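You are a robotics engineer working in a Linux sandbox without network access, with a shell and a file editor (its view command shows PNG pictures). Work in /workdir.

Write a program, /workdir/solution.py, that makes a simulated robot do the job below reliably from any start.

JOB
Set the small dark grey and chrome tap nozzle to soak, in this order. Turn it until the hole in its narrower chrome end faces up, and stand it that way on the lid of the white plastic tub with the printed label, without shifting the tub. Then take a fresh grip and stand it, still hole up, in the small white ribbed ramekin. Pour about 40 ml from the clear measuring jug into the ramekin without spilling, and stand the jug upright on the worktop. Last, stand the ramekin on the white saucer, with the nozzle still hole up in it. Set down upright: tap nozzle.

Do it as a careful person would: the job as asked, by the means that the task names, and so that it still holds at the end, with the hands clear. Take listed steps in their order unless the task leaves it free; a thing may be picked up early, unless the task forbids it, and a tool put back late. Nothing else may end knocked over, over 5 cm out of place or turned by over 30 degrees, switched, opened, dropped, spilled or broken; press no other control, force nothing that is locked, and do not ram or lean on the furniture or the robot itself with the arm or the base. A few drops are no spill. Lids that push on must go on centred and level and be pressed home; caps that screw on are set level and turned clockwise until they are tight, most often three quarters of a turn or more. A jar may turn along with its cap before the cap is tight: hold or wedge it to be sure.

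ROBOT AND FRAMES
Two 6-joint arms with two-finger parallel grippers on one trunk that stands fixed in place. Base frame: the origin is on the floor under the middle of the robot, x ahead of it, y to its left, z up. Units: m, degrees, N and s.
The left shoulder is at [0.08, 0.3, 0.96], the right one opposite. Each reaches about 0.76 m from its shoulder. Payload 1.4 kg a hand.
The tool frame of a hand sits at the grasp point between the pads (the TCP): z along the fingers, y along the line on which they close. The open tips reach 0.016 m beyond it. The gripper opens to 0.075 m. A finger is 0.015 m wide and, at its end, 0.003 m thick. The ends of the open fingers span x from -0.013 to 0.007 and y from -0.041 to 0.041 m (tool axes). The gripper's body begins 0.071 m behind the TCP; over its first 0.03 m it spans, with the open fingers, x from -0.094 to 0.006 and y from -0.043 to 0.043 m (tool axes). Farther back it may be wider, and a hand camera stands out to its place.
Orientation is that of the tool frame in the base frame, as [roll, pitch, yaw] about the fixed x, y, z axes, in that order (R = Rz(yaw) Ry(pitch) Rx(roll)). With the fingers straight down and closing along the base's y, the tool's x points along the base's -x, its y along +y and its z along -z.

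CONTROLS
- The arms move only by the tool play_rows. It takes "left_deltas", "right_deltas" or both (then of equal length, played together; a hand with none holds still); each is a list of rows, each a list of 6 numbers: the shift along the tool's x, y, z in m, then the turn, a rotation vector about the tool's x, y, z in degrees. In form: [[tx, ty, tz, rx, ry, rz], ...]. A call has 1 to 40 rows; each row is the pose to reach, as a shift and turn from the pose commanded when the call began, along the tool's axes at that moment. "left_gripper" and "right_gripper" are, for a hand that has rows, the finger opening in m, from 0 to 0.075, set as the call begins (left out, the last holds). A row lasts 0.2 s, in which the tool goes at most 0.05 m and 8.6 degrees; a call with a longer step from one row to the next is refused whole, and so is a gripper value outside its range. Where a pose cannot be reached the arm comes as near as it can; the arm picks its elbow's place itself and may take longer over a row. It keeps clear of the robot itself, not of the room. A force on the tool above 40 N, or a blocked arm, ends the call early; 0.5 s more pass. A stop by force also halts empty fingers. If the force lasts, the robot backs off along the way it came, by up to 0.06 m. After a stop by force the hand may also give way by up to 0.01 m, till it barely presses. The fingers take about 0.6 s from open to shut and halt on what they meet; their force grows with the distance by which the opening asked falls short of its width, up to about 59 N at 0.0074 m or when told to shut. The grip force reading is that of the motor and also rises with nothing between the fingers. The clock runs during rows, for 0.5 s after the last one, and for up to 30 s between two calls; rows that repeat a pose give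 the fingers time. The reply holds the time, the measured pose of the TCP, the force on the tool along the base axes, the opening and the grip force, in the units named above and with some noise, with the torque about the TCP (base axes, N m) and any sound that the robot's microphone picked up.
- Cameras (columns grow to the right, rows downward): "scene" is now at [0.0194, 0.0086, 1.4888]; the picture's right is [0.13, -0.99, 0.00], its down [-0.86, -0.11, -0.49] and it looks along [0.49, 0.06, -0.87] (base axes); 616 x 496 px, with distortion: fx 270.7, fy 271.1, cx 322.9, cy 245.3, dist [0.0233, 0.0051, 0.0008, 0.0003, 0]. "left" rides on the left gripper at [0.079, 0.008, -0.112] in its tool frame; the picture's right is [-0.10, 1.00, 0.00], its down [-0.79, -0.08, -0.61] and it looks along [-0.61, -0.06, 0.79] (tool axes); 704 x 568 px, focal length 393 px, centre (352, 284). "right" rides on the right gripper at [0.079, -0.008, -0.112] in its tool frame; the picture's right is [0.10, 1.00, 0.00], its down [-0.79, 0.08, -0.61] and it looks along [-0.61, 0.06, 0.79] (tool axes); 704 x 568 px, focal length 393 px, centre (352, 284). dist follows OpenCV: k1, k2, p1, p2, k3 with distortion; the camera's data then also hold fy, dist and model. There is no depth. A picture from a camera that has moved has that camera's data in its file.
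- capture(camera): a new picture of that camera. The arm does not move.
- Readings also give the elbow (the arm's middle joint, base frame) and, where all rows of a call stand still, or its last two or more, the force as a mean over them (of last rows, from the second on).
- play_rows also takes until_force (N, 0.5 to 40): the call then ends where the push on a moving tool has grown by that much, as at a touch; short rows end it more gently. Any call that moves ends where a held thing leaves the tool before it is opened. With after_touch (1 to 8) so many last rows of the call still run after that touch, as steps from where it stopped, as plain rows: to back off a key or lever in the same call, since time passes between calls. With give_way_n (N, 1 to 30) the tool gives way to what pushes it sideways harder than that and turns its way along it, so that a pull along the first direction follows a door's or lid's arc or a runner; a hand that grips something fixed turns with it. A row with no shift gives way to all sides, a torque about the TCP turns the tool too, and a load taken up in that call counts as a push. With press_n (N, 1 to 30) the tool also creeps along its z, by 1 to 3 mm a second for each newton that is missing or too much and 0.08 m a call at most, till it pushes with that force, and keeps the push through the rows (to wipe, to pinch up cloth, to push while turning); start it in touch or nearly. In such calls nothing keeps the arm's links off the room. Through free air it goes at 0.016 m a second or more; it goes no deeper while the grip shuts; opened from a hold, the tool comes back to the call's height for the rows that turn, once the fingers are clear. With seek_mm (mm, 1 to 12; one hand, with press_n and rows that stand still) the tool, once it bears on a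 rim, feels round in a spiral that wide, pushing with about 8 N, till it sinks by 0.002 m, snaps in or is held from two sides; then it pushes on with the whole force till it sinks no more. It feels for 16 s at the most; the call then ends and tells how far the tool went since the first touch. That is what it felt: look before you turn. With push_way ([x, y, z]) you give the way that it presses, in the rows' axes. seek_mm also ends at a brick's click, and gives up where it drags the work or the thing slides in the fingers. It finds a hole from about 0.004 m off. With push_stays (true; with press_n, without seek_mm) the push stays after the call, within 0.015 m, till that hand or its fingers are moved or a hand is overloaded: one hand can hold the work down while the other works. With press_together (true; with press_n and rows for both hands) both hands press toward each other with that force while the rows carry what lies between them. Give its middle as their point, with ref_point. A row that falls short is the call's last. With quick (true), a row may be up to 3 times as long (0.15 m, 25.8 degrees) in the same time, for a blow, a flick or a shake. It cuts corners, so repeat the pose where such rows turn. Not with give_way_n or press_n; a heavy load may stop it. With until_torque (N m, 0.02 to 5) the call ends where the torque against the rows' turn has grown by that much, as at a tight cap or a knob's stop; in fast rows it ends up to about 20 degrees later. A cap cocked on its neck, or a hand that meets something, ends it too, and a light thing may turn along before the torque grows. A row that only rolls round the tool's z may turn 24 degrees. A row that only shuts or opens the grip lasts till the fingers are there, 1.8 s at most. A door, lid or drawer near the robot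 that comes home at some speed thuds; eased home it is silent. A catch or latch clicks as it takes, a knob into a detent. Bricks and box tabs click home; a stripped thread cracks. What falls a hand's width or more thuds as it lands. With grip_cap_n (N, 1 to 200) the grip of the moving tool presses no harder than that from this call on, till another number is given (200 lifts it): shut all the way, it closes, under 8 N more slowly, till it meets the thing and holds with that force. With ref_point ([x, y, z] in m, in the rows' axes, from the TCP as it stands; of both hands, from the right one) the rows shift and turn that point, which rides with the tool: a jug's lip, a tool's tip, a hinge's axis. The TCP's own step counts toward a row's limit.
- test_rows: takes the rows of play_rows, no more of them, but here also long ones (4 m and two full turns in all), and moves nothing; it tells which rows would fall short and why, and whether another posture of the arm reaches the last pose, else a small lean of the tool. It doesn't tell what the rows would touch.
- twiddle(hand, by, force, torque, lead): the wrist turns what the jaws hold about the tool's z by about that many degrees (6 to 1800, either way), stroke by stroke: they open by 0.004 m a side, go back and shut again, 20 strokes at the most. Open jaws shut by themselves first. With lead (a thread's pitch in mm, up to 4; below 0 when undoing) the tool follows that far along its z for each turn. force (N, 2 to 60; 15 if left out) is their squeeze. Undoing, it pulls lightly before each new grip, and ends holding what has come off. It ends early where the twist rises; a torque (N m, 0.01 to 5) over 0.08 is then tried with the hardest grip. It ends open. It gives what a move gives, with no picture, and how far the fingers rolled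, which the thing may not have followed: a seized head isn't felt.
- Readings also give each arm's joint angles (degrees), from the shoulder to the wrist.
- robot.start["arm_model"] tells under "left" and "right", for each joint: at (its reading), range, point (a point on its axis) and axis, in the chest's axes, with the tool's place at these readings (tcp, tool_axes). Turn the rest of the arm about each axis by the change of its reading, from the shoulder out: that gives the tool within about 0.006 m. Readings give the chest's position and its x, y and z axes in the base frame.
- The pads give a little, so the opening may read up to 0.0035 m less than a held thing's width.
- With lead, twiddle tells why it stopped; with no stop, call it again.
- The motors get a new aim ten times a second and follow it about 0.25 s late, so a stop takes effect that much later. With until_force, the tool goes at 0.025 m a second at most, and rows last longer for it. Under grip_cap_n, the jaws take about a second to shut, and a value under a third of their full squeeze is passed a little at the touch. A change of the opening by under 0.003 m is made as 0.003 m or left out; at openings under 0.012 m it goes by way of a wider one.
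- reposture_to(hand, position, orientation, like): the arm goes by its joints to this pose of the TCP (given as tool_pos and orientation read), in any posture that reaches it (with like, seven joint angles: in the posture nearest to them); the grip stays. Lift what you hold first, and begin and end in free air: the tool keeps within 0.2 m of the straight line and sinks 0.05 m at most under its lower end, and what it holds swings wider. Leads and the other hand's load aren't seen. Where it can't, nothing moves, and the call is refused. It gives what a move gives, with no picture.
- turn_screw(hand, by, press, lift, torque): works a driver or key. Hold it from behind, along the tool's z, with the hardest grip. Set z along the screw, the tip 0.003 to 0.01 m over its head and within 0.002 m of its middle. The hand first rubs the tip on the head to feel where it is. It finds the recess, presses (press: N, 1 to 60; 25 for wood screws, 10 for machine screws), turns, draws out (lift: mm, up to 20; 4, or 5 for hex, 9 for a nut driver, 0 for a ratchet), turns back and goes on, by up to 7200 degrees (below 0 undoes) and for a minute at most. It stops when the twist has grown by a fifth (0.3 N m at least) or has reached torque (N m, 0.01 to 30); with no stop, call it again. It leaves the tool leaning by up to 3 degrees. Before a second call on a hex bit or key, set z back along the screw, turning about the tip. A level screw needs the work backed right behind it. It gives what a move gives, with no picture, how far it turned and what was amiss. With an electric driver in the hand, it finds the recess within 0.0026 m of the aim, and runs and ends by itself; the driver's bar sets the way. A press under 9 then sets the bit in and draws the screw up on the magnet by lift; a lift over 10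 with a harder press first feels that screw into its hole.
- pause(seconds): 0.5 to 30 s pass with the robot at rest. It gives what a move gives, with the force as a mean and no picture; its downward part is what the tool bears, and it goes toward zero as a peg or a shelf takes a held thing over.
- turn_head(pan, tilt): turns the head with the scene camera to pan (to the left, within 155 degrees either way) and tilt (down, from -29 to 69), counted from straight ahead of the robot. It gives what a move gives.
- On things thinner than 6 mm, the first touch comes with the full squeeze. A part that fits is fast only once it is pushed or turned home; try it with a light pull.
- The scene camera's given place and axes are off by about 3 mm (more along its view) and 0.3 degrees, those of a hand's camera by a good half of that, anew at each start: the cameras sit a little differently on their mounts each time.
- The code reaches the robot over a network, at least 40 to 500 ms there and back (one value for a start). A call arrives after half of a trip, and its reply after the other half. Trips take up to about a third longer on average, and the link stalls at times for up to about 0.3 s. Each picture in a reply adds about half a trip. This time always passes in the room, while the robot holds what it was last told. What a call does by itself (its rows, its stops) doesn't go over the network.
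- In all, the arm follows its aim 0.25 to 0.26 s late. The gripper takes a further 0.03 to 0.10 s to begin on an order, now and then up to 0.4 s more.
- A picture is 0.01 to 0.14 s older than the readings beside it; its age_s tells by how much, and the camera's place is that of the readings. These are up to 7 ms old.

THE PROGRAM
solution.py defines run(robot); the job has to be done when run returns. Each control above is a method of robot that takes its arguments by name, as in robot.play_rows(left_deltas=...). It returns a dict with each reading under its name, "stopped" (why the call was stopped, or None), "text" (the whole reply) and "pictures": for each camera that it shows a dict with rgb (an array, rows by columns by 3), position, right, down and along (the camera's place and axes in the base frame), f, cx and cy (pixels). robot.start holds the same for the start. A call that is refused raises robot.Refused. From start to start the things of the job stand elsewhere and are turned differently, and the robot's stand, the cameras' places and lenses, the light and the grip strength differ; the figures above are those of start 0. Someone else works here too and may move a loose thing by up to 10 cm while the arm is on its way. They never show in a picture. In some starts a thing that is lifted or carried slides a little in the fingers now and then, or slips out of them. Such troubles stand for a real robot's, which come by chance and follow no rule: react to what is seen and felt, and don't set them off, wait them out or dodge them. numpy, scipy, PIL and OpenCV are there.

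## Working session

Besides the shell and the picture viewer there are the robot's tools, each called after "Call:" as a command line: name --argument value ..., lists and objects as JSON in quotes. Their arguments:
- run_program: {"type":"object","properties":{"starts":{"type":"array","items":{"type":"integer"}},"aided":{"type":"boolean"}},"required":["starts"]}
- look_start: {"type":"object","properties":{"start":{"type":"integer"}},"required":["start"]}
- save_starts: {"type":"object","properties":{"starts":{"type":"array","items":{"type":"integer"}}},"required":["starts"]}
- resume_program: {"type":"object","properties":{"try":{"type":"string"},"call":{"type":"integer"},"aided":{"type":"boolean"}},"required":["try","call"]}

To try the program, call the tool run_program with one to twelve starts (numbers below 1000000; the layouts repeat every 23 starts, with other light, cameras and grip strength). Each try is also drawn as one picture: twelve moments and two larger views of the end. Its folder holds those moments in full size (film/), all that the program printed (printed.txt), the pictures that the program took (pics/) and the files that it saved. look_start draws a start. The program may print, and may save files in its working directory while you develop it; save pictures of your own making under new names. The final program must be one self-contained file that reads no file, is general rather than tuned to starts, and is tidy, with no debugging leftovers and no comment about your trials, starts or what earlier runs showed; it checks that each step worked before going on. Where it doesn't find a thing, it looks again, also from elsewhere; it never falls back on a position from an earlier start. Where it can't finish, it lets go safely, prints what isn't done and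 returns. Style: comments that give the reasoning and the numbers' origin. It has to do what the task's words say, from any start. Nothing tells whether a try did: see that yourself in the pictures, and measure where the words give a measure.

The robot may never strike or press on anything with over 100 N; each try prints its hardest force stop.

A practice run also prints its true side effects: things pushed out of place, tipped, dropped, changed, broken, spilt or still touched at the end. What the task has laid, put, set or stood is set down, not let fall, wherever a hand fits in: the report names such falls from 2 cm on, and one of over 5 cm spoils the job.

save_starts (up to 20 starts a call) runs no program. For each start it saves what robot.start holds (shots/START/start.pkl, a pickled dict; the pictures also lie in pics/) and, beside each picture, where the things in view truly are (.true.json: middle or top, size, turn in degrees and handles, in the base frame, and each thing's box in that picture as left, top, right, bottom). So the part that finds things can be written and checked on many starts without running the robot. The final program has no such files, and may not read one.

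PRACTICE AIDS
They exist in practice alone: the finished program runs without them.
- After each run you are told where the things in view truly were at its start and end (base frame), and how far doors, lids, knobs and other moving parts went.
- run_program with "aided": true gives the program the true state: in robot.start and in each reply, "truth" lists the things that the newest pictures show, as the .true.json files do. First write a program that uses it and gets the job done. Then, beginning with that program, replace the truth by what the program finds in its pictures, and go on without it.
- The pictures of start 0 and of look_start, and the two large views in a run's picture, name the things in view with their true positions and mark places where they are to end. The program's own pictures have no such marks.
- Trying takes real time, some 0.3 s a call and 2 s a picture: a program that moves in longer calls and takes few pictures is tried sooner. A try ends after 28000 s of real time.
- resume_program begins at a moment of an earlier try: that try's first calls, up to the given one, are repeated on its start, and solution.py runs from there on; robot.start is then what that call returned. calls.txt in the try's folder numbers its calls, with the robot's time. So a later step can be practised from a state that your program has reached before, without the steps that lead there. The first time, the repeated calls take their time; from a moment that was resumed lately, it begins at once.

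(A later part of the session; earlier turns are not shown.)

```bash
cd /workdir; cp -r src bak/src4; wc -l src/*.py; cat src/p4_world.py
```

```text
   167 src/p1_geom.py
   161 src/p2_view.py
   119 src/p3_shapes.py
   293 src/p4_world.py
   200 src/p4b_find.py
   393 src/p5_motion.py
   310 src/p6_nozzle.py
   150 src/p7_jug.py
   150 src/p8_pour.py
   121 src/p9_ramekin.py
  2064 total
# ---------------------------------------------------------------- where everything is
# The readings of an arm are off by degrees, but in an orderly way: each joint has an offset, the
# arm's foot and its camera sit a little askew. One Kalman filter holds these errors together with
# the places of the things, so that every picture of a white thing also tells where the hand is.

JOINT_SPREAD = np.array([1.0, 1.0, 1.0, 3.0, 1.5, 2.5]) * DEG
JOINT_PLAY = 0.12 * DEG  # how much an offset changes from one posture to the next
SEEN, FOUND = 0.6, 0.75  # the share of an outline that must lie on edges, at a known place and at a new one


def six(length, angle):
    return np.repeat([length, angle], 3)


def loop_normals(uv):
    return across(np.roll(uv, -1, 0) - np.roll(uv, 1, 0))


def outline_of(name, view, pose, camera=None):
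    """What to seek of a thing: points in its own frame, their normals, the kind of edge and its least contrast."""
    if name == "jug":  # clear plastic shows little but its rim, as a thin light line
        return JUG_RIM, loop_normals(view.project(carry(pose, JUG_RIM), camera)), "line", 5.0
    if name in LOOPS:
        loop, kind = LOOPS[name]
        return loop, -loop_normals(view.project(carry(pose, loop), camera)), kind, 8.0
    if name in RINGS:
        points, normals = view.outline(BODIES[name], pose, camera)
        real = (np.abs(points[:, 2] - 0.06) > 0.019) | (name != "tub")  # the hull bridges the lid's overhang
        return points[real], normals[real], "light", 10.0
    if name == "band":  # the side of it that faces the camera, as it shows against a dark ground
        eye = origin(inverse(pose) @ (view.pose if camera is None else camera))
        arc = level(azimuth_of(eye) + np.linspace(-1, 1, 18) * (np.pi / 2 - 0.02 / np.linalg.norm(eye)))
        rises = np.linspace(0.002, 0.0155, 6)[:, None] * Z
        loop = np.vstack([0.019 * arc[1:-1], 0.0205 * arc[-1] + rises,
                          0.0205 * arc[-2:0:-1] + 0.0165 * Z, 0.0205 * arc[0] + rises[::-1]])
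        return loop, -loop_normals(view.project(carry(pose, loop), camera)), "light", 6.0
    # The nozzle's cone mirrors its ground, so only the band and the thread have sure edges.
    parts = NOZZLE_PARTS[-1:] if name == "thread" else NOZZLE_PARTS[::3]
    whole = sum(view.cover(carry(pose, part[::3]), 0, camera) for part in NOZZLE_PARTS)
    points, normals = map(np.vstack, zip(*(view.outline(part, pose, camera) for part in parts)))
    outer = sample(whole, view.project(carry(pose, points), camera) + 2 * normals) == 0
    return points[outer], normals[outer], "either", 8.0


class World:
    def __init__(self, mounts):
        self.mounts = mounts  # each hand camera's nominal pose in its tool frame
        spreads = {"scene": six(0.005, 0.4 * DEG)}
        for hand in SIDE:
            spreads[hand, "joints"] = JOINT_SPREAD
            spreads[hand, "foot"] = six(0.008, 0.5 * DEG)
            spreads[hand, "camera"] = six(0.002, 0.2 * DEG)
        for name in BODIES:
            spreads[name] = np.array([0.1, 0.1, 1.0])  # x, y and the turn about the upright
        ends = np.cumsum([len(s) for s in spreads.values()])
        self.slot = {key: np.arange(end - len(s), end) for (key, s), end in zip(spreads.items(), ends)}
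        self.x = np.zeros(ends[-1])
        self.covariance = np.diag(np.concatenate(list(spreads.values())) ** 2)
        self.floor = {}  # the height on which each thing stands; held and unfound things have none
        self.host = None  # the white thing that bears the nozzle, if any
        self.lying = True  # whether the nozzle lies on its side
        self.water = 0.0  # ml in the ramekin

    # ---- what the state means

    def foot(self, hand, x):
        return nudge(shift(arm_base(hand)), x[self.slot[hand, "foot"]]) @ shift(-arm_base(hand))

    def arm(self, hand, q, x=None):
        """The true pose of the tool, and the true places of the joints, at the readings q."""
        x = self.x if x is None else x
        tool, joints = forward(hand, q + x[self.slot[hand, "joints"]])
        return self.foot(hand, x) @ tool, carry(self.foot(hand, x), joints)

    def readings_for(self, hand, tool):
        q, slack = backward(hand, inverse(self.foot(hand, self.x)) @ tool)
        return q - self.x[self.slot[hand, "joints"]], slack

    def mount(self, hand, x=None):
        return nudge(self.mounts[hand], (self.x if x is None else x)[self.slot[hand, "camera"]])

    def camera(self, view, x):
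        if view.camera == "scene":
            return nudge(view.given, x[self.slot["scene"]])
        return self.arm(view.camera, view.q, x)[0] @ self.mount(view.camera, x)

    def standing(self, name, place):
        """A thing's pose at a place (x, y and its turn)."""
        place = np.asarray(place)
        pose = shift(place * [1, 1, 0] + self.floor.get(name, WORKTOP) * Z) @ spin(Z, place[..., 2])
        if name != "nozzle" or not self.lying:
            return pose
        if self.host:  # in a dish its band and its thread, 4 cm apart, may ride up the slope
            ends = carry(pose, [-0.02 * X, 0.02 * X])[..., :2] - self.where(self.host)[:2]
            reach = np.linalg.norm(ends, axis=-1) + 0.006  # a round end meets a slope before its middle does
            band, thread = np.moveaxis(np.interp(reach, *zip(*PROFILES[self.host])) - SEATS[self.host], -1, 0)
            pose = raised_by((band + thread) / 2, pose) @ spin(Y, np.arctan2(band - thread, 0.04))
        return pose @ LYING

    def pose(self, name):
        return self.standing(name, self.x[self.slot[name]])

    def features(self, name):
        """The outlines that a thing is known by."""
        if name == "nozzle" and self.host == "ramekin" and not self.lying:
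            return ["hole", "thread"]  # the ramekin's wall hides most of the rest
        if name == "nozzle" and self.host is None and self.lying:
            return ["band"]  # the chrome is lost against the dark worktop
        if name == "ramekin" and self.floor.get(name, WORKTOP) > WORKTOP:
            return ["rim"]  # white on the white saucer, only this stands out
        return [name]

    def where(self, name):
        return origin(self.pose(name))

    def put(self, name, place, floor=WORKTOP):
        """Start a thing's place anew, as good to about 2 cm."""
        slot = self.slot[name]
        if name == self.host:  # the nozzle rides along
            self.x[self.slot["nozzle"][:2]] += place[:2] - self.x[slot[:2]]
            self.floor["nozzle"] = floor + SEATS[name]
        self.x[slot[:len(place)]] = place
        self.covariance[slot] = self.covariance[:, slot] = 0
        self.covariance[slot, slot] = np.array([0.02, 0.02, 0.3]) ** 2
        self.floor[name] = floor

    def leave(self, name, pose, floor):
        """A thing has left the hand in this pose."""
        if name == "nozzle":
            self.lying = pose[2, 2] < 0.7
            pose = pose @ inverse(LYING) if self.lying else pose
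        self.put(name, [*pose[:2, 3], azimuth_of(pose[:3, 0])], floor)

    def supposing(self, name, floor, **facts):
        """A copy in which a thing stands at the given height, for trying places out."""
        other = copy(self)
        vars(other).update(facts, floor={**self.floor, name: floor})
        return other

    def loosen(self, key, spread):
        self.covariance[self.slot[key], self.slot[key]] += spread ** 2

    # ---- keeping clear

    def room(self, centres, radii, ignore=()):
        """The least distance of balls (the last stack axis) from the worktop and the things on it."""
        obstacles = [(name, self.where(name)) for name in self.floor if name not in ignore]
        if "jug" in dict(obstacles):
            obstacles += [("handle", p) for p in carry(self.pose("jug"), [-0.058 * X, 0.07 * X, 0.088 * X])]
        distance = centres[..., 2] - WORKTOP + ("worktop" in ignore)
        for name, foot in obstacles:
            offset = centres - foot
            row, column = (np.clip(np.round(v * 1000), 0, 399).astype(int)
                           for v in (offset[..., 2], np.hypot(offset[..., 0], offset[..., 1])))
            distance = np.minimum(distance, DISTANCES[name][row, column])
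        return (distance - radii).min(-1)

    def ease(self, hand, tool):
        """How far poses stay within the arm's limits, in radians; a centimetre of reach counts as 10 degrees."""
        q, slack = self.readings_for(hand, tool)
        return np.minimum(np.minimum(q - LOWEST, HIGHEST - q).min(-1), slack * 1000 * DEG)

    # ---- learning from pictures

    def expect(self, measure):
        """What the numbers measure(x) should be, how they depend on the state, and how sure that is."""
        mean = measure(self.x)
        slope = np.array([(measure(self.x + 1e-5 * e) - mean) / 1e-5 for e in np.eye(len(self.x))]).T
        return mean, slope, slope @ self.covariance @ slope.T + 1e-8 * np.eye(len(mean))

    def absorb(self, expected, fitted, certainty):
        mean, slope, spread = expected
        gain = self.covariance @ slope.T @ np.linalg.inv(spread)
        self.x = self.x + gain @ (fitted - mean)
        self.covariance = self.covariance - gain @ (spread - certainty) @ gain.T

    def see_fingers(self, view, gap):
        """Learn how a camera sits on its hand, from the open fingers before a plain ground."""
        hand = view.camera
        edges = []
        for side in (-1, 1):
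            corners = finger(gap, side)
            for a, b, outward, count in ((0, 1, 1, 8), (1, 2, 1, 8), (3, 4, -1, 8), (4, 5, -1, 6), (6, 0, 1, 2)):
                edges.append((corners[a] + np.linspace(0.2, 0.8, count)[:, None] * (corners[b] - corners[a]),
                              outward * side))
        points = np.vstack([line for line, _ in edges])
        normals = np.vstack([across(np.gradient(view.project(line, self.mounts[hand]), axis=0)) * sign
                             for line, sign in edges])
        trace = Trace("fingers", view, lambda z: view.project(points, nudge(self.mounts[hand], z)), normals, "dark")
        expected = self.expect(lambda x: x[self.slot[hand, "camera"]])
        z, certainty, support = fit(lambda z: [trace], expected[0], expected[2], (20, 14, 9, 5, 3, 3))
        if share(support, "fingers") > SEEN:
            self.absorb(expected, z, certainty)
        return share(support, "fingers")

    def traces(self, view, names, z):
        """The outlines of things for z = (the camera's nudge, then the place of each thing)."""
        camera = nudge(view.pose, z[:6])
        poses = {name: self.pose(name) for name in self.floor}
        poses.update({name: self.standing(name, z[6 + 3 * k:9 + 3 * k]) for k, name in enumerate(names)})
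        covers = {name: view.cover(carry(pose, BODIES[name][::4]), 4, camera) for name, pose in poses.items()}
        far = {name: np.linalg.norm(origin(pose) - origin(camera)) for name, pose in poses.items()}
        result = []
        for k, name, feature in ((k, name, f) for k, name in enumerate(names) for f in self.features(name)):
            points, normals, kind, contrast = outline_of(feature, view, poses[name], camera)
            placed = carry(poses[name], points)
            uv = view.project(placed, camera)
            clear = sample(view.free, uv) > 0
            for other, cover in covers.items():
                if name == "nozzle" and other == self.host:  # what is below the host's rim shows only through it
                    top = carry(poses[other], circle(*RINGS[other][-1]))
                    clear &= (placed[:, 2] > top[0, 2]) | (sample(view.cover(top, -3, camera), uv) > 0)
                elif other == name or (feature, other) == ("rim", "saucer"):
                    continue
                elif far[other] < far[name] or name in RINGS and other != "jug":
                    clear &= sample(cover, uv) == 0  # hidden, or white before a light ground

            def pixels(z, k=k, name=name, points=points[clear]):
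                return view.project(carry(self.standing(name, z[6 + 3 * k:9 + 3 * k]), points), nudge(view.pose, z[:6]))

            # The shapes are good to 0.8 mm, but the ramekin may stand 3 degrees aslant in the saucer's well.
            within = max(1.3, (0.002 if feature == "rim" else 0.0008) * view.focal[0] / far[name])
            result.append(Trace(name, view, pixels, normals[clear], kind, contrast, within))
        return result

    def in_view(self, view, name):
        top = carry(self.pose(name), BODIES[name][-120::5] if name != "jug" else JUG_RIM[::5])
        sight = origin(view.pose) - top.mean(0)
        # A flat view shows a rim as a mere line, which will do only for a solid thing close by.
        telling = unit(sight)[2] > 0.3 or name == "nozzle" or name != "jug" and np.linalg.norm(sight) < 0.2
        return telling and view.in_front(top) and sample(view.free, view.project(top)).sum() >= 5

    def aim(self, view, names):
        """A first guess at a hand camera's nudge: the turn about the wrist that suits the edges best."""
        z = np.concatenate([np.zeros(6)] + [self.x[self.slot[name]] for name in names])
        smooth = blur(np.log(view.grey + 20), 3)
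        slopes = np.dstack([np.gradient(smooth, axis=1), np.gradient(smooth, axis=0)])
        slopes *= cv2.erode(view.free, np.ones((9, 9), np.uint8))[..., None]
        outlines = [view.outline(BODIES[name], self.pose(name)) for name in names]
        points = np.vstack([carry(self.pose(name), p[::3]) for name, (p, _) in zip(names, outlines)])
        normals = np.vstack([n[::3] for _, n in outlines])
        steps = np.arange(-8, 8.1, 1.0) * DEG
        turns = np.stack(grid(steps, steps, steps), -1)
        poses = turn(turns, origin(self.arm(view.camera, view.q)[0] @ shift(-WRIST_TO_TCP))) @ view.pose
        score = np.clip(-(sample(slopes, view.project(points, poses)) * normals).sum(-1), -0.06, 0.06).sum(-1)
        score *= np.exp(-0.5 * (turns ** 2).sum(1) / (12 * DEG) ** 2)
        return difference(poses[score.argmax()], view.pose)

    def match(self, view, names, nudged, slack, reaches):
        """Fit the camera and the named things, each allowed to lie off its place by a further `slack`."""
        def measure(x):
            return np.concatenate([difference(self.camera(view, x), view.pose)] + [x[self.slot[n]] for n in names])

        mean, _, spread = expected = self.expect(measure)
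        spread = spread + np.diag([0] * 6 + [slack ** 2] * 3 * len(names))
        start = np.append(nudged, mean[6:])
        z, certainty, support = fit(lambda z: self.traces(view, names, z), start, spread, reaches, mean)
        return expected, z, certainty, support

    def see(self, view, also=None):
        """Learn from the white things in a picture, and from one more.

        Returns, for each of them that enough is in view of, whether it is where it should be.
        """
        if view.camera != "scene":
            self.loosen((view.camera, "joints"), JOINT_PLAY)
        view.pose = self.camera(view, self.x)
        names = [name for name in self.floor if (name in RINGS or name == also) and self.in_view(view, name)]
        if not names:
            return {}
        spread = self.expect(lambda x: difference(self.camera(view, x), view.pose))[2]
        unsure = np.trace(spread[3:, 3:]) > (1.5 * DEG) ** 2
        nudged = self.aim(view, [name for name in names if name in RINGS] or names) if unsure else np.zeros(6)

        # First let each thing go where its edges are, so that one that was moved can't mislead.
        (mean, _, _), z, certainty, support = self.match(view, names, nudged, 0 if unsure else 0.01, (20, 12, 7, 4, 3))
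        seen = []
        for k, name in enumerate(names):
            place = slice(6 + 3 * k, 8 + 3 * k)
            moved = np.linalg.norm(z[place] - mean[place]) > 0.004 + 2 * np.sqrt(np.trace(certainty[place, place]))
            if share(support, name, 50 if moved else 20) > (FOUND if moved else SEEN):
                seen.append(name)
                if moved:
                    self.put(name, z[6 + 3 * k:9 + 3 * k], self.floor[name])
        if seen:
            expected, z, certainty, closer = self.match(view, seen, z[:6], 0.0, (12, 6, 3, 3))
            seen = [name for name in seen if share(closer, name) > SEEN]
        if seen:
            self.absorb(expected, z, certainty)
            view.pose = self.camera(view, self.x)
        return {name: name in seen for name in support if name in seen or support[name][0] >= 30}
```

```bash
cd /workdir; cat src/p4b_find.py; cat t72.py
```

```text
# ---------------------------------------------------------------- finding things
# An outline is swept over many places for a rough score; the best few are then fitted properly.

def places_about(middle, half, step):
    """A level grid of places; `half` is its half width, or a pair of them."""
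    x, y = grid(*(np.arange(-h, h + step / 2, step) for h in np.broadcast_to(half, 2)))
    return middle + np.column_stack([x, y, 0 * x])


def pixel_size(view, point):
    return np.linalg.norm(point - origin(view.pose)) / view.focal[0]


def slopes(view, sigma):
    """Steps in brightness as a field of gradients, scaled so that a doubling gives about 0.3."""
    smooth = blur(np.log(view.grey + 20), sigma) * sigma
    return np.dstack([np.gradient(smooth, axis=1), np.gradient(smooth, axis=0)]) * view.free[..., None]


def ridges(view, sigma):
    """Thin light lines as a field that gives their strength when dotted with squares(normal)."""
    down, right = np.gradient(blur(np.log(view.grey + 20), sigma))
    field = -sigma ** 2 * np.dstack([np.gradient(right, axis=1), np.gradient(right, axis=0), np.gradient(down, axis=0)])
    return field * (view.free / (1 + (sigma * np.hypot(down, right) / 0.06) ** 2))[..., None]  # a step is no line


def squares(normals):
    x, y = np.moveaxis(normals, -1, 0)
    return np.stack([x * x, 2 * x * y, y * y], -1)


def sweep(view, field, points, weights, poses, cap, shape=np.positive):
    """The mean response of an outline in each pose; the cap keeps a few strong edges from winning."""
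    responses = ((sample(field, view.project(carry(chunk, points))) * weights).sum(-1)
                 for chunk in np.array_split(poses, len(poses) // 10000 + 1))
    return np.concatenate([np.clip(shape(response) / cap, -1, 1).mean(-1) for response in responses])


def peaks(places, score, count, apart):
    score, found = score.copy(), []
    for _ in range(count):
        found.append(places[score.argmax()])
        score[np.linalg.norm(places - found[-1], axis=1) < apart] = -np.inf
    return found


def find_white(world, view, name, middle, half):
    """Seek a white thing about a point, and at that point's height. Returns its place, or None."""
    step = 0.004
    places = places_about(middle, half, step)
    for other in set(world.floor) & set(RINGS) - {name}:
        if world.floor[other] == middle[2]:  # it can't stand inside another
            apart = RINGS[name][0][0] + RINGS[other][0][0] - 0.01
            places = places[np.linalg.norm(places - world.where(other), axis=1) > apart]
    world = world.supposing(name, middle[2])
    top = circle(*RINGS[name][-1], 32)
    field = slopes(view, max(1.2, 0.7 * step / pixel_size(view, middle)))
    score = sweep(view, field, top, loop_normals(view.project(top + middle)), shift(places), 0.2)
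    best = FOUND, None
    for place in peaks(places, score, 6, 0.02):
        if not view.in_front(top + place):
            continue
        start = np.append(np.zeros(6), place)
        spread = np.diag(np.append(six(0.002, 0.1 * DEG), [0.01] * 3) ** 2)
        z, _, support = fit(lambda z: world.traces(view, [name], z), start, spread, (8, 5, 3, 3))
        if share(support, name, 26) > best[0]:
            best = share(support, name, 26), z[6:8]
    return best[1]


def glints(world, view):
    """How much of each pixel's surroundings is as full of small edges as chrome is."""
    busy = (np.linalg.norm(slopes(view, 1.0), axis=-1) > 0.06).astype(np.float32)
    for name in set(world.floor) - {"nozzle"}:
        busy *= 1 - view.cover(carry(world.pose(name), BODIES[name][::4]), 3)
    return blur(busy, 3)


def find_nozzle(world, view, host, middle, half, lying):
    """Seek the nozzle about a point of what bears it. Returns its best place, with the share of it that fits."""
    step = 0.002
    places = places_about(middle, half, step) * [1, 1, 0]
    if host:
        places = places[np.linalg.norm((places - middle)[:, :2], axis=1) <= half]
    field = slopes(view, max(1.0, 0.6 * step / pixel_size(view, middle)))
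    world = world.supposing("nozzle", middle[2], host=host, lying=lying)
    features, busy = world.features("nozzle"), glints(world, view)

    def shine(poses):  # the band alone could be any light patch, and it looks the same end for end
        chrome = np.linspace(0.026, 0.05, 5)[:, None] * Z
        return sample(busy, view.project(carry(poses, chrome))).mean(-1) if "band" in features else 1.0

    turns = np.arange(-180, 180, 10) * DEG if lying else np.zeros(1)
    scores = []
    for angle in turns:
        pose = world.standing("nozzle", np.append(middle[:2], angle))
        poses = world.standing("nozzle", places + angle * Z)
        scores.append(np.minimum(shine(poses), 0.4))
        for feature in features:
            points, normals, kind, _ = outline_of(feature, view, pose)
            every = slice(None, None, len(points) // 40 + 1)
            shape = {"either": np.abs, "light": np.negative, "dark": np.positive}[kind]
            scores[-1] = scores[-1] + sweep(view, field, points[every], normals[every], poses, 0.1, shape)
    # A turn counts as the way that it moves the nozzle's ends.
    trials = np.vstack([np.column_stack([places[:, :2], np.tile(0.02 * level(a)[:2], (len(places), 1))]) for a in turns])
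    best, white = (0.0, None), np.percentile(view.grey[view.free > 0], 95)
    for trial in peaks(trials, np.concatenate(scores), 6, 0.008):
        start = np.concatenate([np.zeros(6), trial[:2], [azimuth_of(trial[2:])]])
        spread = np.diag(np.append(six(0.0005, 0.05 * DEG), [0.004, 0.004, 0.15]) ** 2)
        z, _, support = fit(lambda z: world.traces(view, ["nozzle"], z), start, spread, (6, 4, 3, 3))
        pose = world.standing("nozzle", z[6:])
        fits = share(support, "nozzle", 36) * min(shine(pose) / 0.4, 1)
        # The lines of an empty white vessel may fit as well, but the nozzle is under half as bright.
        part = NOZZLE_PARTS[-1] if "thread" in features else BODIES["nozzle"]
        inside = view.grey[view.cover(carry(pose, part[::4])) & view.free > 0]
        if DEBUG > 1: print('    ', origin(pose @ shift(.029 * Z)), round(z[8] / DEG), round(fits, 2), support, 'shine', np.round(shine(pose), 2), np.mean(inside < 0.7 * white).round(2))
        if fits > best[0] and np.mean(inside < 0.7 * white) > 0.5:
            best = fits, z[6:]
    return best


# For each load: the point that it swings about, how far (in m and radians) it lies off by the mere
# give of the pads, and the steps in which larger slides and swings are sought.
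PLAY = {"nozzle": (0.047 * Z, six(0.002, 1.2 * DEG), six(0.004, 7 * DEG)),
        "ramekin": (None, six(0.002, 3 * DEG), six(0.004, 5 * DEG)),
        "jug": (None, six(0.002, 1.2 * DEG), six(0.005, 4 * DEG))}


def fit_hold(view, tool, name, hold, enough=FOUND):
    """How a load really sits in the tool frame, by a picture; as `hold` says if that shows nothing better.

    The load can only slide and swing in the pads' plane. That is tried if not enough of it fits about where it was.
    """
    view = copy(view)
    view.free = view.with_loads
    pivot, give, steps = PLAY[name]
    pivot = shift(np.zeros(3) if pivot is None else carry(hold, [pivot])[0])

    def moved(z):
        return nudge(pivot, z) @ inverse(pivot) @ hold

    def trace(feature, z):
        points, normals, kind, contrast = outline_of(feature, view, tool @ moved(z))
        clear = sample(view.free, view.project(carry(tool @ moved(z), points))) > 0
        return Trace(name, view, lambda z: view.project(carry(tool @ moved(z), points[clear])), normals[clear],
                     "either" if kind == "light" else kind, contrast, 1.5 if name == "jug" else 2.0)

    def traces(z):
        hole = name == "nozzle" and origin(inverse(tool @ moved(z)) @ view.pose)[2] > NOZZLE_LENGTH + 0.04
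        return [trace(feature, z) for feature in [name] + ["hole"] * bool(hole)]

    def fitted(counts):
        z, _, support = fit(traces, counts * steps, np.diag(give ** 2), (14, 9, 6, 4, 3)[name != "ramekin":])
        return share(support, name, 50) - 0.03 * np.linalg.norm(counts), z  # among equals the nearest wins

    fits, z = fitted(np.zeros(6))
    if DEBUG and enough > .5: print('  hold', name, z[:3] * 1e3, z[3:] / DEG, round(fits, 2))
    if fits < enough:
        tries = np.stack(grid(range(-3, 4), [0], range(-3, 4), [0], range(-2, 3), [0]), -1)
        fits, z = max(map(fitted, tries), key=lambda result: result[0])
        if DEBUG: print('  hold wide', z[:3] * 1e3, z[3:] / DEG, round(fits, 2))
    return moved(z * (fits > 0.55))


DEBUG = True


def find_jug(world, view, middle, half):
    """Seek the jug by its rim. Returns its best place, the share of the rim that fits, and that of the spout."""
    step = 0.0025
    places = places_about(middle, half, step)
    field = ridges(view, max(0.9, 0.6 * step / pixel_size(view, middle + JUG_HEIGHT * Z)))
    for name in set(world.floor) & set(RINGS):  # white rims would outshine it
        field *= 1 - view.cover(carry(world.pose(name), BODIES[name][::4]), 3)[..., None]
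        places = places[np.linalg.norm((places - world.where(name))[:, :2], axis=1) > JUG_FOOT + RINGS[name][0][0]]
    ring = circle(JUG_RADIUS, JUG_HEIGHT, 48)
    score = sweep(view, field, ring, squares(loop_normals(view.project(ring + middle))), shift(places), 0.02)

    def lines(poses, points):
        uv = view.project(carry(poses, points))
        normals = across(np.gradient(uv, axis=1).reshape(-1, 2)).reshape(uv.shape)
        return np.clip((sample(field, uv) * squares(normals)).sum(-1), -0.03, 0.03).mean(-1)

    turns = np.arange(-180, 180, 4) * DEG
    spout = JUG_RIM[np.abs(AROUND) < 1.3 * SPOUT_WIDTH]
    spread = np.diag(np.append(six(0.0005, 0.05 * DEG), [0.004, 0.004, 0.1]) ** 2)
    best = None, 0.0, 0.0
    for place in peaks(places, score, 6, 0.015):
        # The spout is where the line bulges out, and where it is missing from the circle.
        poses = shift(place) @ spin(Z, turns)
        votes = lines(poses, spout) - lines(poses, unit(spout * [1, 1, 0]) * JUG_RADIUS + JUG_HEIGHT * Z)
        for heading in peaks(level(turns), votes, 2, 0.5):
            start = np.concatenate([np.zeros(6), place[:2], [azimuth_of(heading)]])
            z, _, support = fit(lambda z: world.traces(view, ["jug"], z), start, spread, (5, 3, 3))
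            if share(support, "jug", 80) > best[1]:
                pose = world.standing("jug", z[6:])
                uv = view.project(carry(pose, spout))
                offset, strength = view.edges(uv, across(np.gradient(uv, axis=0)), 3, "line")
                best = z[6:], share(support, "jug", 80), np.mean((np.abs(offset) < 1.5) & (strength > 5))
    return best
from dev import *
import dev
dev.DEBUG=0
for d in sorted(glob.glob('runs/023*'))+sorted(glob.glob('runs/019*')):
    L,_=load2(d[5:]); I=[int(l.split()[0]) for l in open(d+'/dbg.txt') if ' nozzle ramekin' in l][:5]; out=[]
    for i in I:
        rig,v=view_at(L,i); W=rig.world; W.see(v); mid=seat(W,'ramekin'); t=tru(L[i][2],'tap nozzle'); r=tru(L[i][2],'ramekin')
        f,p=find_nozzle(W,v,'ramekin',mid,.021,False); g,_=find_nozzle(W,v,'ramekin',mid,.021,True)
        out.append(f"{i}:{f:.2f}/{g:.2f}"+(str((((p-mid)-(np.array(t['centre'])-r['centre']))[:2]*1e3).round().astype(int)) if p is not None and t and r else ''))
    print(d[-3:],'  '.join(out),flush=True)
```

```bash
cd /workdir; cat src/p5_motion.py
```

```text
# ---------------------------------------------------------------- moving
# The joints are springs with friction, so a command has to lead the posture that is wanted:
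# by the load's torque over the stiffness, by the friction in the direction of travel, and by
# whatever else the last move showed. Both figures were fitted to commands against readings.

STIFFNESS = np.array([80, 80, 80, 10, 10, 10])  # N m a radian
FRICTION = np.array([0.16, 0.15, 0.42, 0.36, 0.14, 0.24]) * DEG
FRICTION_BY_REACH = np.array([0, 1.2, 0, 0, 0, 0]) * DEG  # more for each metre that the wrist is out
FLEX = 0.12 * DEG  # how much each newton of load may bend an arm without the readings telling
BRISK, CALM, GENTLE = (0.03, 6 * DEG), (0.012, 3 * DEG), (0.004, 1.5 * DEG)  # the most that a row goes
PARKED = np.array([-85, -10, 85, 70, 90, 0]) * DEG  # swung outward, out of the head's view
ALOFT = WORKTOP + 0.2  # a hand above this clears the jug, the tallest thing about
OTHER = {"left": "right", "right": "left"}


Taken = namedtuple("Taken", "pose floor opening width")  # where a load stood; the finger gap before and after


class Trouble(Exception):
    """A step did not work out; the text tells why."""


def paced(path, pace):
    """Rows along a path of poses, which speed up and slow down smoothly."""
    steps = difference(path[1:], path[:-1])
    costs = np.maximum(np.linalg.norm(steps[:, :3], axis=1) / pace[0], np.linalg.norm(steps[:, 3:], axis=1) / pace[1])
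    walked = np.append(0, np.cumsum(costs + 1e-9))
    ramp = min(3, int(walked[-1]))  # rows of speeding up, and as many of slowing down
    count = int(np.ceil(walked[-1])) + ramp
    speeds = np.minimum(np.minimum(np.arange(1, count + 1), np.arange(count, 0, -1)), ramp + 1)
    places = np.interp(np.cumsum(speeds) / speeds.sum() * walked[-1], walked, np.arange(len(path)))
    before = np.minimum(places.astype(int), len(steps) - 1)
    return nudge(path[before], steps[before] * (places - before)[:, None])


def apart(body, other):
    """The least distance between two sets of balls; the first may be a stack of sets."""
    (centres, radii), (places, sizes) = body, other
    least = np.inf
    for place, size in zip(places, sizes):
        least = np.minimum(least, (np.linalg.norm(centres - place, axis=-1) - radii).min(-1) - size)
    return least


def cheapest_way(cost, start, goal):
    """The chain of neighbouring cells with the least sum of costs, as rows of indices; and that sum."""
    total = np.full(cost.shape, np.inf)
    total[goal] = 0
    for _ in range(2 * sum(cost.shape)):
        total = np.minimum(total, minimum_filter(total, 3) + cost)
    steps = np.stack(grid(*[[-1, 0, 1]] * cost.ndim), -1)
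    chain = [start]
    while 0 < total[tuple(chain[-1])] < np.inf:
        near = np.clip(chain[-1] + steps, 0, np.array(cost.shape) - 1)
        chain.append(near[total[tuple(near.T)].argmin()])
    return np.array(chain), total[start]


class Rig:
    """The robot, moved in true poses: the world model turns them into what the arms should read."""

    def __init__(self, robot):
        self.robot = robot
        self.readings = dict(robot.start)
        self.world = World({hand: inverse(self.read(hand)) @ View(hand, robot.start["pictures"][hand]).given
                            for hand in SIDE})
        self.aim = {hand: self.q(hand) for hand in SIDE}  # the last command, as joint angles
        self.heading = {hand: np.zeros(6) for hand in SIDE}  # the way that each joint last went
        self.rest = {hand: np.zeros(6) for hand in SIDE}  # the lead that load and friction don't explain
        self.held = {}  # hand: (name of the thing, its pose in the tool frame)
        self.taken = {}  # hand: how its load was taken
        self.swaying = False  # whether an arm has just made more than a gentle move

    def call(self, control, **arguments):
        """Use a control. Raises Trouble if the call is stopped or a load is lost."""
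        reply = getattr(self.robot, control)(**arguments)
        self.readings.update(reply)
        stopped = reply.get("stopped") or next((key for key in reply if "out of reach" in key), None)
        for hand in SIDE:
            if stopped and hand + "_deltas" in arguments:
                self.aim[hand] = self.q(hand)  # a stop makes the measured pose the command
                self.heading[hand], self.rest[hand] = np.zeros((2, 6))
            if hand in self.held and self.gap(hand) < self.taken[hand].width / 2:
                below = self.load(hand)
                name, _ = self.held.pop(hand)
                self.world.leave(name, below, WORKTOP)
                raise Trouble(f"the {name} slipped out of the {hand} hand")
        if stopped:
            raise Trouble(f"a move was stopped: {stopped}")
        return reply

    def q(self, hand):
        return np.array(self.readings[hand + "_joint angles"])[JOINTS] * DEG

    def gap(self, hand):
        return self.readings[hand + "_finger_gap"]

    def read(self, hand):
        angles = np.array(self.readings[hand + "_orientation"]) * DEG
        return shift(self.readings[hand + "_tool_pos"]) @ spin(Z, angles[2]) @ spin(Y, angles[1]) @ spin(X, angles[0])

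    def tool(self, hand):
        return self.world.arm(hand, self.q(hand))[0]

    def load(self, hand):
        """The pose of what a hand holds."""
        return self.tool(hand) @ self.held[hand][1]

    # ---- rows

    def give(self, hand, q):
        """The lead that each joint needs for each newton of the load's weight."""
        name, hold = self.held[hand]
        nearby = q[..., None, :] + 1e-4 * np.vstack([np.zeros(6), np.eye(6)])
        heights = origin(forward(hand, nearby)[0] @ hold @ shift(WEIGHTS[name][1] * Z))[..., 2]
        return (heights[..., 1:] - heights[..., :1]) / 1e-4 / STIFFNESS

    def sag(self, hand, q):
        return WEIGHTS[self.held[hand][0]][0] * self.give(hand, q) if hand in self.held else 0 * q

    def command(self, hand, aims, pace, gap=None):
        """Play rows through the given aims. Rows count from the last command, so that is kept track of."""
        path = forward(hand, np.vstack([self.aim[hand], aims]))[0]
        base, rows = path[0], paced(path, pace)
        self.swaying = pace != GENTLE
        for first in range(0, len(rows), 40):
            deltas = inverse(base) @ rows[first:first + 40]
            arguments = {hand + "_deltas": np.hstack([origin(deltas), rotvec_of(deltas) / DEG]).tolist()}
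            if gap is not None:
                arguments[hand + "_gripper"] = gap
            base = base @ deltas[-1]
            self.aim[hand] = aims[-1] if first + 40 >= len(rows) else backward(hand, base)[0]
            self.call("play_rows", **arguments)

    def play(self, hand, way, pace, gap=None, learn=True):
        """Run through joint readings. `learn` takes the miss at the end into the lead of the next move."""
        last = way[-1] - np.vstack([self.q(hand), way])[-6:][0]
        self.heading[hand] = np.where(np.abs(last) > 0.1 * DEG, np.sign(last), self.heading[hand])
        reach = np.linalg.norm((forward(hand, way[-1])[1][2] - arm_base(hand))[:2])
        friction = (FRICTION + FRICTION_BY_REACH * reach) * self.heading[hand]
        aims = way + self.sag(hand, way) + friction + self.rest[hand]
        self.command(hand, np.clip(aims, LOWEST, HIGHEST), pace, gap)
        if learn:  # only a part of it, as friction scatters
            self.rest[hand] = self.rest[hand] + 0.6 * (way[-1] - self.q(hand))

    def postures(self, hand, poses):
        if self.world.ease(hand, poses).min() < -DEG:
            raise Trouble(f"the {hand} arm can't reach where it has to")
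        return self.world.readings_for(hand, poses)[0]

    def follow(self, hand, path, pace=CALM, **options):
        self.play(hand, self.postures(hand, path), pace, **options)

    def slide(self, hand, goal, pace=CALM, **options):
        """Go straight to a pose."""
        self.follow(hand, blend(self.tool(hand), goal, 9)[1:], pace, **options)

    def settle(self, hand, goal, within=0.002, tries=3):
        """Correct what sag and friction leave of the way to a pose."""
        for _ in range(tries):
            miss = difference(goal, self.tool(hand))
            if np.linalg.norm(miss[:3]) < within and np.linalg.norm(miss[3:]) < within / 0.1:
                break
            self.slide(hand, goal, GENTLE)

    def grip(self, hand, gap, force=200):
        self.call("play_rows", **{hand + "_deltas": [[0.0] * 6] * 2, hand + "_gripper": gap, "grip_cap_n": force})

    # ---- keeping clear

    def body(self, hand, q, gap, load=None):
        """An arm with its hand and load, as the centres and radii of balls."""
        tool, joints = self.world.arm(hand, q)
        parts = hand_balls(gap)
        if load:
            name, hold = load
            parts = np.vstack([parts, np.column_stack([carry(hold, LOADS[name][:, :3]), LOADS[name][:, 3]])])
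        centres, radii = arm_balls(joints)
        return np.concatenate([carry(tool, parts[:, :3]), centres], -2), np.append(parts[:, 3], radii)

    def parked(self, hand):
        return np.abs(self.q(hand) - PARKED).max() < 10 * DEG

    def room(self, hand, q, gap, load=None, ignore=()):
        """How far an arm at the readings q stays from the things, the worktop and the other arm."""
        body = self.body(hand, q, gap, load)
        room = self.world.room(*body, ignore)
        other = OTHER[hand]
        if not self.parked(other):
            room = np.minimum(room, apart(body, self.body(other, self.q(other), self.gap(other), self.held.get(other))))
        return room

    def comfort(self, hand, poses, gap, wanted, ignore=(), load=None):
        """1 for poses with 15 degrees left at each joint and the wanted room; below 0 for impossible ones."""
        score = np.minimum(self.world.ease(hand, poses) / (15 * DEG), 1.0)
        able = score > 0
        if able.any():
            room = self.room(hand, self.world.readings_for(hand, poses[able])[0], gap, load, ignore)
            score[able] = np.minimum(score[able], room / wanted)
        return score

    # ---- ways through the room

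    def go(self, hand, ways, pace, gap=None, wide=0.03):
        """Take the first of several ways that keeps `wide` clear, but for its ends, or else the clearest."""
        best = np.inf, None
        for way in ways:
            room = self.room(hand, way, max(self.gap(hand), gap or 0), self.held.get(hand))
            gone = np.append(0, np.cumsum(np.abs(np.diff(way, axis=0)).max(1)))
            wanted = np.minimum(wide, np.minimum(room[0] + 0.06 * gone, room[-1] + 0.06 * (gone[-1] - gone)))
            lack = (wanted - room).max()
            if lack < best[0]:
                best = lack, way
            if lack < 0.004:
                break
        if best[0] > 0.75 * wide:
            raise Trouble(f"the {hand} arm finds no clear way")
        self.play(hand, best[1], pace, gap)

    def tipped_back(self, hand, q, height):
        """The posture with the shoulder tipped back until the hand and its load are above a height."""
        postures = q - np.arange(0, max(q[1] - LOWEST[1] - 8 * DEG, DEG), 2 * DEG)[:, None] * np.eye(6)[1]
        centres, radii = self.body(hand, postures, OPEN, self.held.get(hand))
        lowest = (centres[..., 2] - radii)[:, :-6].min(-1)  # the last six balls are the arm's
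        return postures[np.argmax(np.minimum(lowest, height))]

    def swing(self, hand, goal, pace=BRISK, gap=None):
        """Go by the joints to a posture, lifting the arm over whatever is in the way."""
        def ways(start):
            for height in (0, *(ALOFT + np.arange(-0.1, 0.11, 0.04))):
                corners = [start, self.tipped_back(hand, start, height), self.tipped_back(hand, goal, height), goal]
                yield np.vstack([np.linspace(a, b, 20) for a, b in zip(corners, corners[1:]) if (a != b).any()])

        self.rest[hand] = np.zeros(6)
        self.go(hand, ways(self.q(hand)), pace, gap)

    def travel(self, hand, goal, pace=BRISK, gap=None):
        self.swing(hand, self.postures(hand, goal), pace, gap)

    def route(self, hand, load, start, goal, ignore=()):
        """A way for an upright load between two poses, round things rather than over them. Also its cost."""
        whole = difference(goal, start)
        count = int(np.ceil(max(np.linalg.norm(whole[:3]) / 0.02, np.linalg.norm(whole[3:]) / (10 * DEG), 1)))
        sideways = level(azimuth_of(whole[:3]) + np.pi / 2)

        def poses(along, aside, up, twist):  # in cells of 2 cm, 1.5 cm and 10 degrees
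            off = np.column_stack([0.02 * (aside - 6)[:, None] * sideways + 0.015 * up[:, None] * Z, (twist - 3)[:, None] * 10 * DEG * Z])
            return nudge(nudge(start, along[:, None] / count * whole), off) @ inverse(load[1])

        shape = count + 1, 13, 8, 7
        _, aside, up, twist = cells = grid(*map(np.arange, shape))
        comfort = self.comfort(hand, poses(*cells), 0.01, 0.03, ["worktop", *ignore], load)
        cost = 1 + 2.5 * up + 0.1 * (np.abs(aside - 6) + np.abs(twist - 3)) + 100 * (1 - comfort) ** 2
        cost[comfort < 0.1] = np.inf
        chain, total = cheapest_way(cost.reshape(shape), (0, 6, 0, 3), (count, 6, 0, 3))
        chain = np.pad(chain, [(2, 2), (0, 0)], "edge")
        return poses(*gaussian_filter1d(chain.astype(float), 0.6, 0, mode="nearest").T), total

    def ferry(self, hand, goal, ignore=()):
        path, cost = self.route(hand, self.held[hand], self.load(hand), goal, ignore)
        if not np.isfinite(cost):
            raise Trouble(f"there is no clear way for the {self.held[hand][0]}")
        self.follow(hand, path)

    def park(self, hand):
        if not self.parked(hand):
            self.swing(hand, PARKED)

    # ---- taking and setting down

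    def take(self, hand, name, widths, force, hold=None):
        """Shut the fingers on a part whose width should read between two figures."""
        opening = self.gap(hand)
        self.grip(hand, 0.0, force)
        if DEBUG: print('gap', self.gap(hand), SHOW(name))
        if not widths[0] <= self.gap(hand) <= widths[1]:
            self.grip(hand, opening)
            raise Trouble(f"the fingers missed the {name}")
        pose = self.world.pose(name)
        self.taken[hand] = Taken(pose, self.world.floor.pop(name), opening, self.gap(hand))
        self.held[hand] = name, inverse(self.tool(hand)) @ pose if hold is None else hold
        self.world.loosen((hand, "joints"), FLEX * WEIGHTS[name][0])

    def lift(self, hand, height):
        """Raise a load straight up to a height above where it stood."""
        goal = raised_by(self.taken[hand].pose[2, 3] + height - self.load(hand)[2, 3], self.tool(hand))
        self.slide(hand, goal, GENTLE)
        self.settle(hand, goal, 0.004, 2)

    def set_down(self, hand, place, floor):
        """Lower a load till it stands, which it should in the pose `place`, and let go of it."""
        name, hold = self.held[hand]
        goal = place @ inverse(hold)
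        self.slide(hand, raised_by(0.022, goal))
        self.settle(hand, raised_by(0.022, goal), 0.004)
        self.slide(hand, raised_by(0.012, goal), GENTLE)
        self.settle(hand, raised_by(0.012, goal), 0.0025, 2)
        self.slide(hand, goal, GENTLE, learn=False)
        # The force readings are too rough to feel the touch. But the arm is soft, so it stays behind
        # once the load stands. Easing its lead presses straight down, where a lower aim would shove.
        for _ in range(6):
            above = self.load(hand)[2, 3] - place[2, 3]
            q = self.world.readings_for(hand, raised_by(above, goal))[0]
            give = self.give(hand, q)
            self.play(hand, q[None] - 0.005 * give / (STIFFNESS * give ** 2).sum(), GENTLE, learn=False)
            if DEBUG: print('   press', (origin(self.load(hand)) - origin(place)) * 1e3, round(above * 1e3, 1))
            if self.load(hand)[2, 3] - place[2, 3] > above - 0.0015:
                break
        else:
            raise Trouble(f"the {name} met nothing to stand on")
        if above > (0.025 if name == "jug" else 0.012):  # only the jug's handle is long enough to slide that far
            raise Trouble(f"something is in the {name}'s way")
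        # Slacken the arm first, or it would spring when the fingers open.
        stood = self.load(hand)
        del self.held[hand]
        self.heading[hand], self.rest[hand] = np.zeros((2, 6))
        self.world.loosen((hand, "joints"), FLEX * WEIGHTS[name][0])
        self.play(hand, self.q(hand)[None], GENTLE, learn=False)
        self.grip(hand, self.taken[hand].opening + 0.004)
        if DEBUG: print('stood', origin(stood), angle_between(stood[:3, 2], Z) / DEG, SHOW(name))
        self.world.leave(name, stood, floor)
        self.withdraw(hand)

    def withdraw(self, hand, distance=0.05):
        """Take the hand off a thing: back along the fingers or upward, whichever way is clearest."""
        tool = self.tool(hand)
        ways = unit(-tool[:3, 2] + np.array([0, 0.5, 1, 3, 30])[:, None] * Z)
        paths = shift(ways[:, None] * np.linspace(0, distance, 9)[1:, None]) @ tool
        able = np.cumprod(self.world.ease(hand, paths) > 0, -1).sum(-1)
        room = self.room(hand, self.world.readings_for(hand, paths)[0], self.gap(hand), self.held.get(hand))
        best = np.argmax(0.002 * able + np.minimum(room, 0.004).mean(-1) - 0.0003 * np.arange(len(ways)))
        if DEBUG and best: print('   withdraw', best, able, np.minimum(room, 0.004).mean(-1) * 1e3)
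        if able[best]:
            self.follow(hand, paths[best, :able[best]])

    # ---- pictures

    def view(self, camera):
        """A new picture, with the robot's own parts and its loads masked out."""
        if self.swaying and camera != "scene":  # by up to 15 mm, which dies away in 0.6 s
            self.swaying = False
            self.call("pause", seconds=0.7)
        view = View(camera, self.call("capture", camera=camera)["pictures"][camera])
        view.q = None if camera == "scene" else self.q(camera)
        view.pose = self.world.camera(view, self.world.x)
        for hand in SIDE:
            tool, joints = self.world.arm(hand, self.q(hand))
            parts = [carry(tool, part) for part in hand_parts(self.gap(hand))]
            if hand != camera:
                cube = 0.045 * np.stack(grid([-1, 1], [-1, 1], [-1, 1]), -1)
                chain = [arm_base(hand), *joints, origin(tool @ shift([-0.044, 0, -0.11]))]
                parts += [np.vstack([a + cube, b + cube]) for a, b in zip(chain, chain[1:])]
            for part in parts:
                view.free &= 1 - view.cover(part, 5)
        view.with_loads = view.free.copy()
        for hand, (name, _) in self.held.items():
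            view.free &= 1 - view.cover(carry(self.load(hand), BODIES[name][::4]), 8)
        return view

    def check_hold(self, hand, view, point=None, least=0.0, enough=FOUND):
        """Measure how a load sits in the fingers by now: it droops, and it may slide.

        Given a point of the load, only that point's shift counts, and only if it exceeds `least`.
        """
        name, hold = self.held[hand]
        found = fit_hold(view, self.tool(hand), name, hold, enough)
        if point is not None:
            off = (carry(found, [point]) - carry(hold, [point]))[0]
            found = shift(off * (np.linalg.norm(off) > least)) @ hold
            if DEBUG and np.linalg.norm(off) > least: print('   slid', off * 1e3)
        self.held[hand] = name, found

    def vantages(self, hand, target, distance, pitch, azimuth=None):
        """Tool poses whose camera looks at a point, and how far each is from the one asked for."""
        if azimuth is None:
            azimuth = azimuth_of(target - arm_base(hand))
        aside, steeper, farther = grid(np.arange(-60, 61, 15) * DEG, np.arange(-18, 37, 6) * DEG, [0, 0.04, 0.08, 0.14])
        ray = np.array([-0.3, 0, 0.954])  # the middle of the picture's part that the fingers leave free
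        eye = origin(self.world.mounts[hand]) + (distance + farther[:, None]) * ray
        poses = shift(target) @ pointing(azimuth + aside, pitch + steeper) @ shift(-eye)
        return poses, 0.3 * np.abs(aside) + np.abs(steeper) + 2.5 * farther

    def look(self, hand, target, distance, pitch=25 * DEG, azimuth=None):
        """Bring a hand's camera before a point and take a picture."""
        poses, cost = self.vantages(hand, target, distance, pitch, azimuth)
        comfort = self.comfort(hand, poses, OPEN, 0.07, load=self.held.get(hand))
        if comfort.max() < 0.3:
            raise Trouble(f"the {hand} hand can't get a view")
        best = poses[np.argmin(cost + 10 * np.maximum(0.5 - comfort, 0))]
        self.travel(hand, best, *((CALM, None) if hand in self.held else (BRISK, OPEN)))
        return self.view(hand)
```

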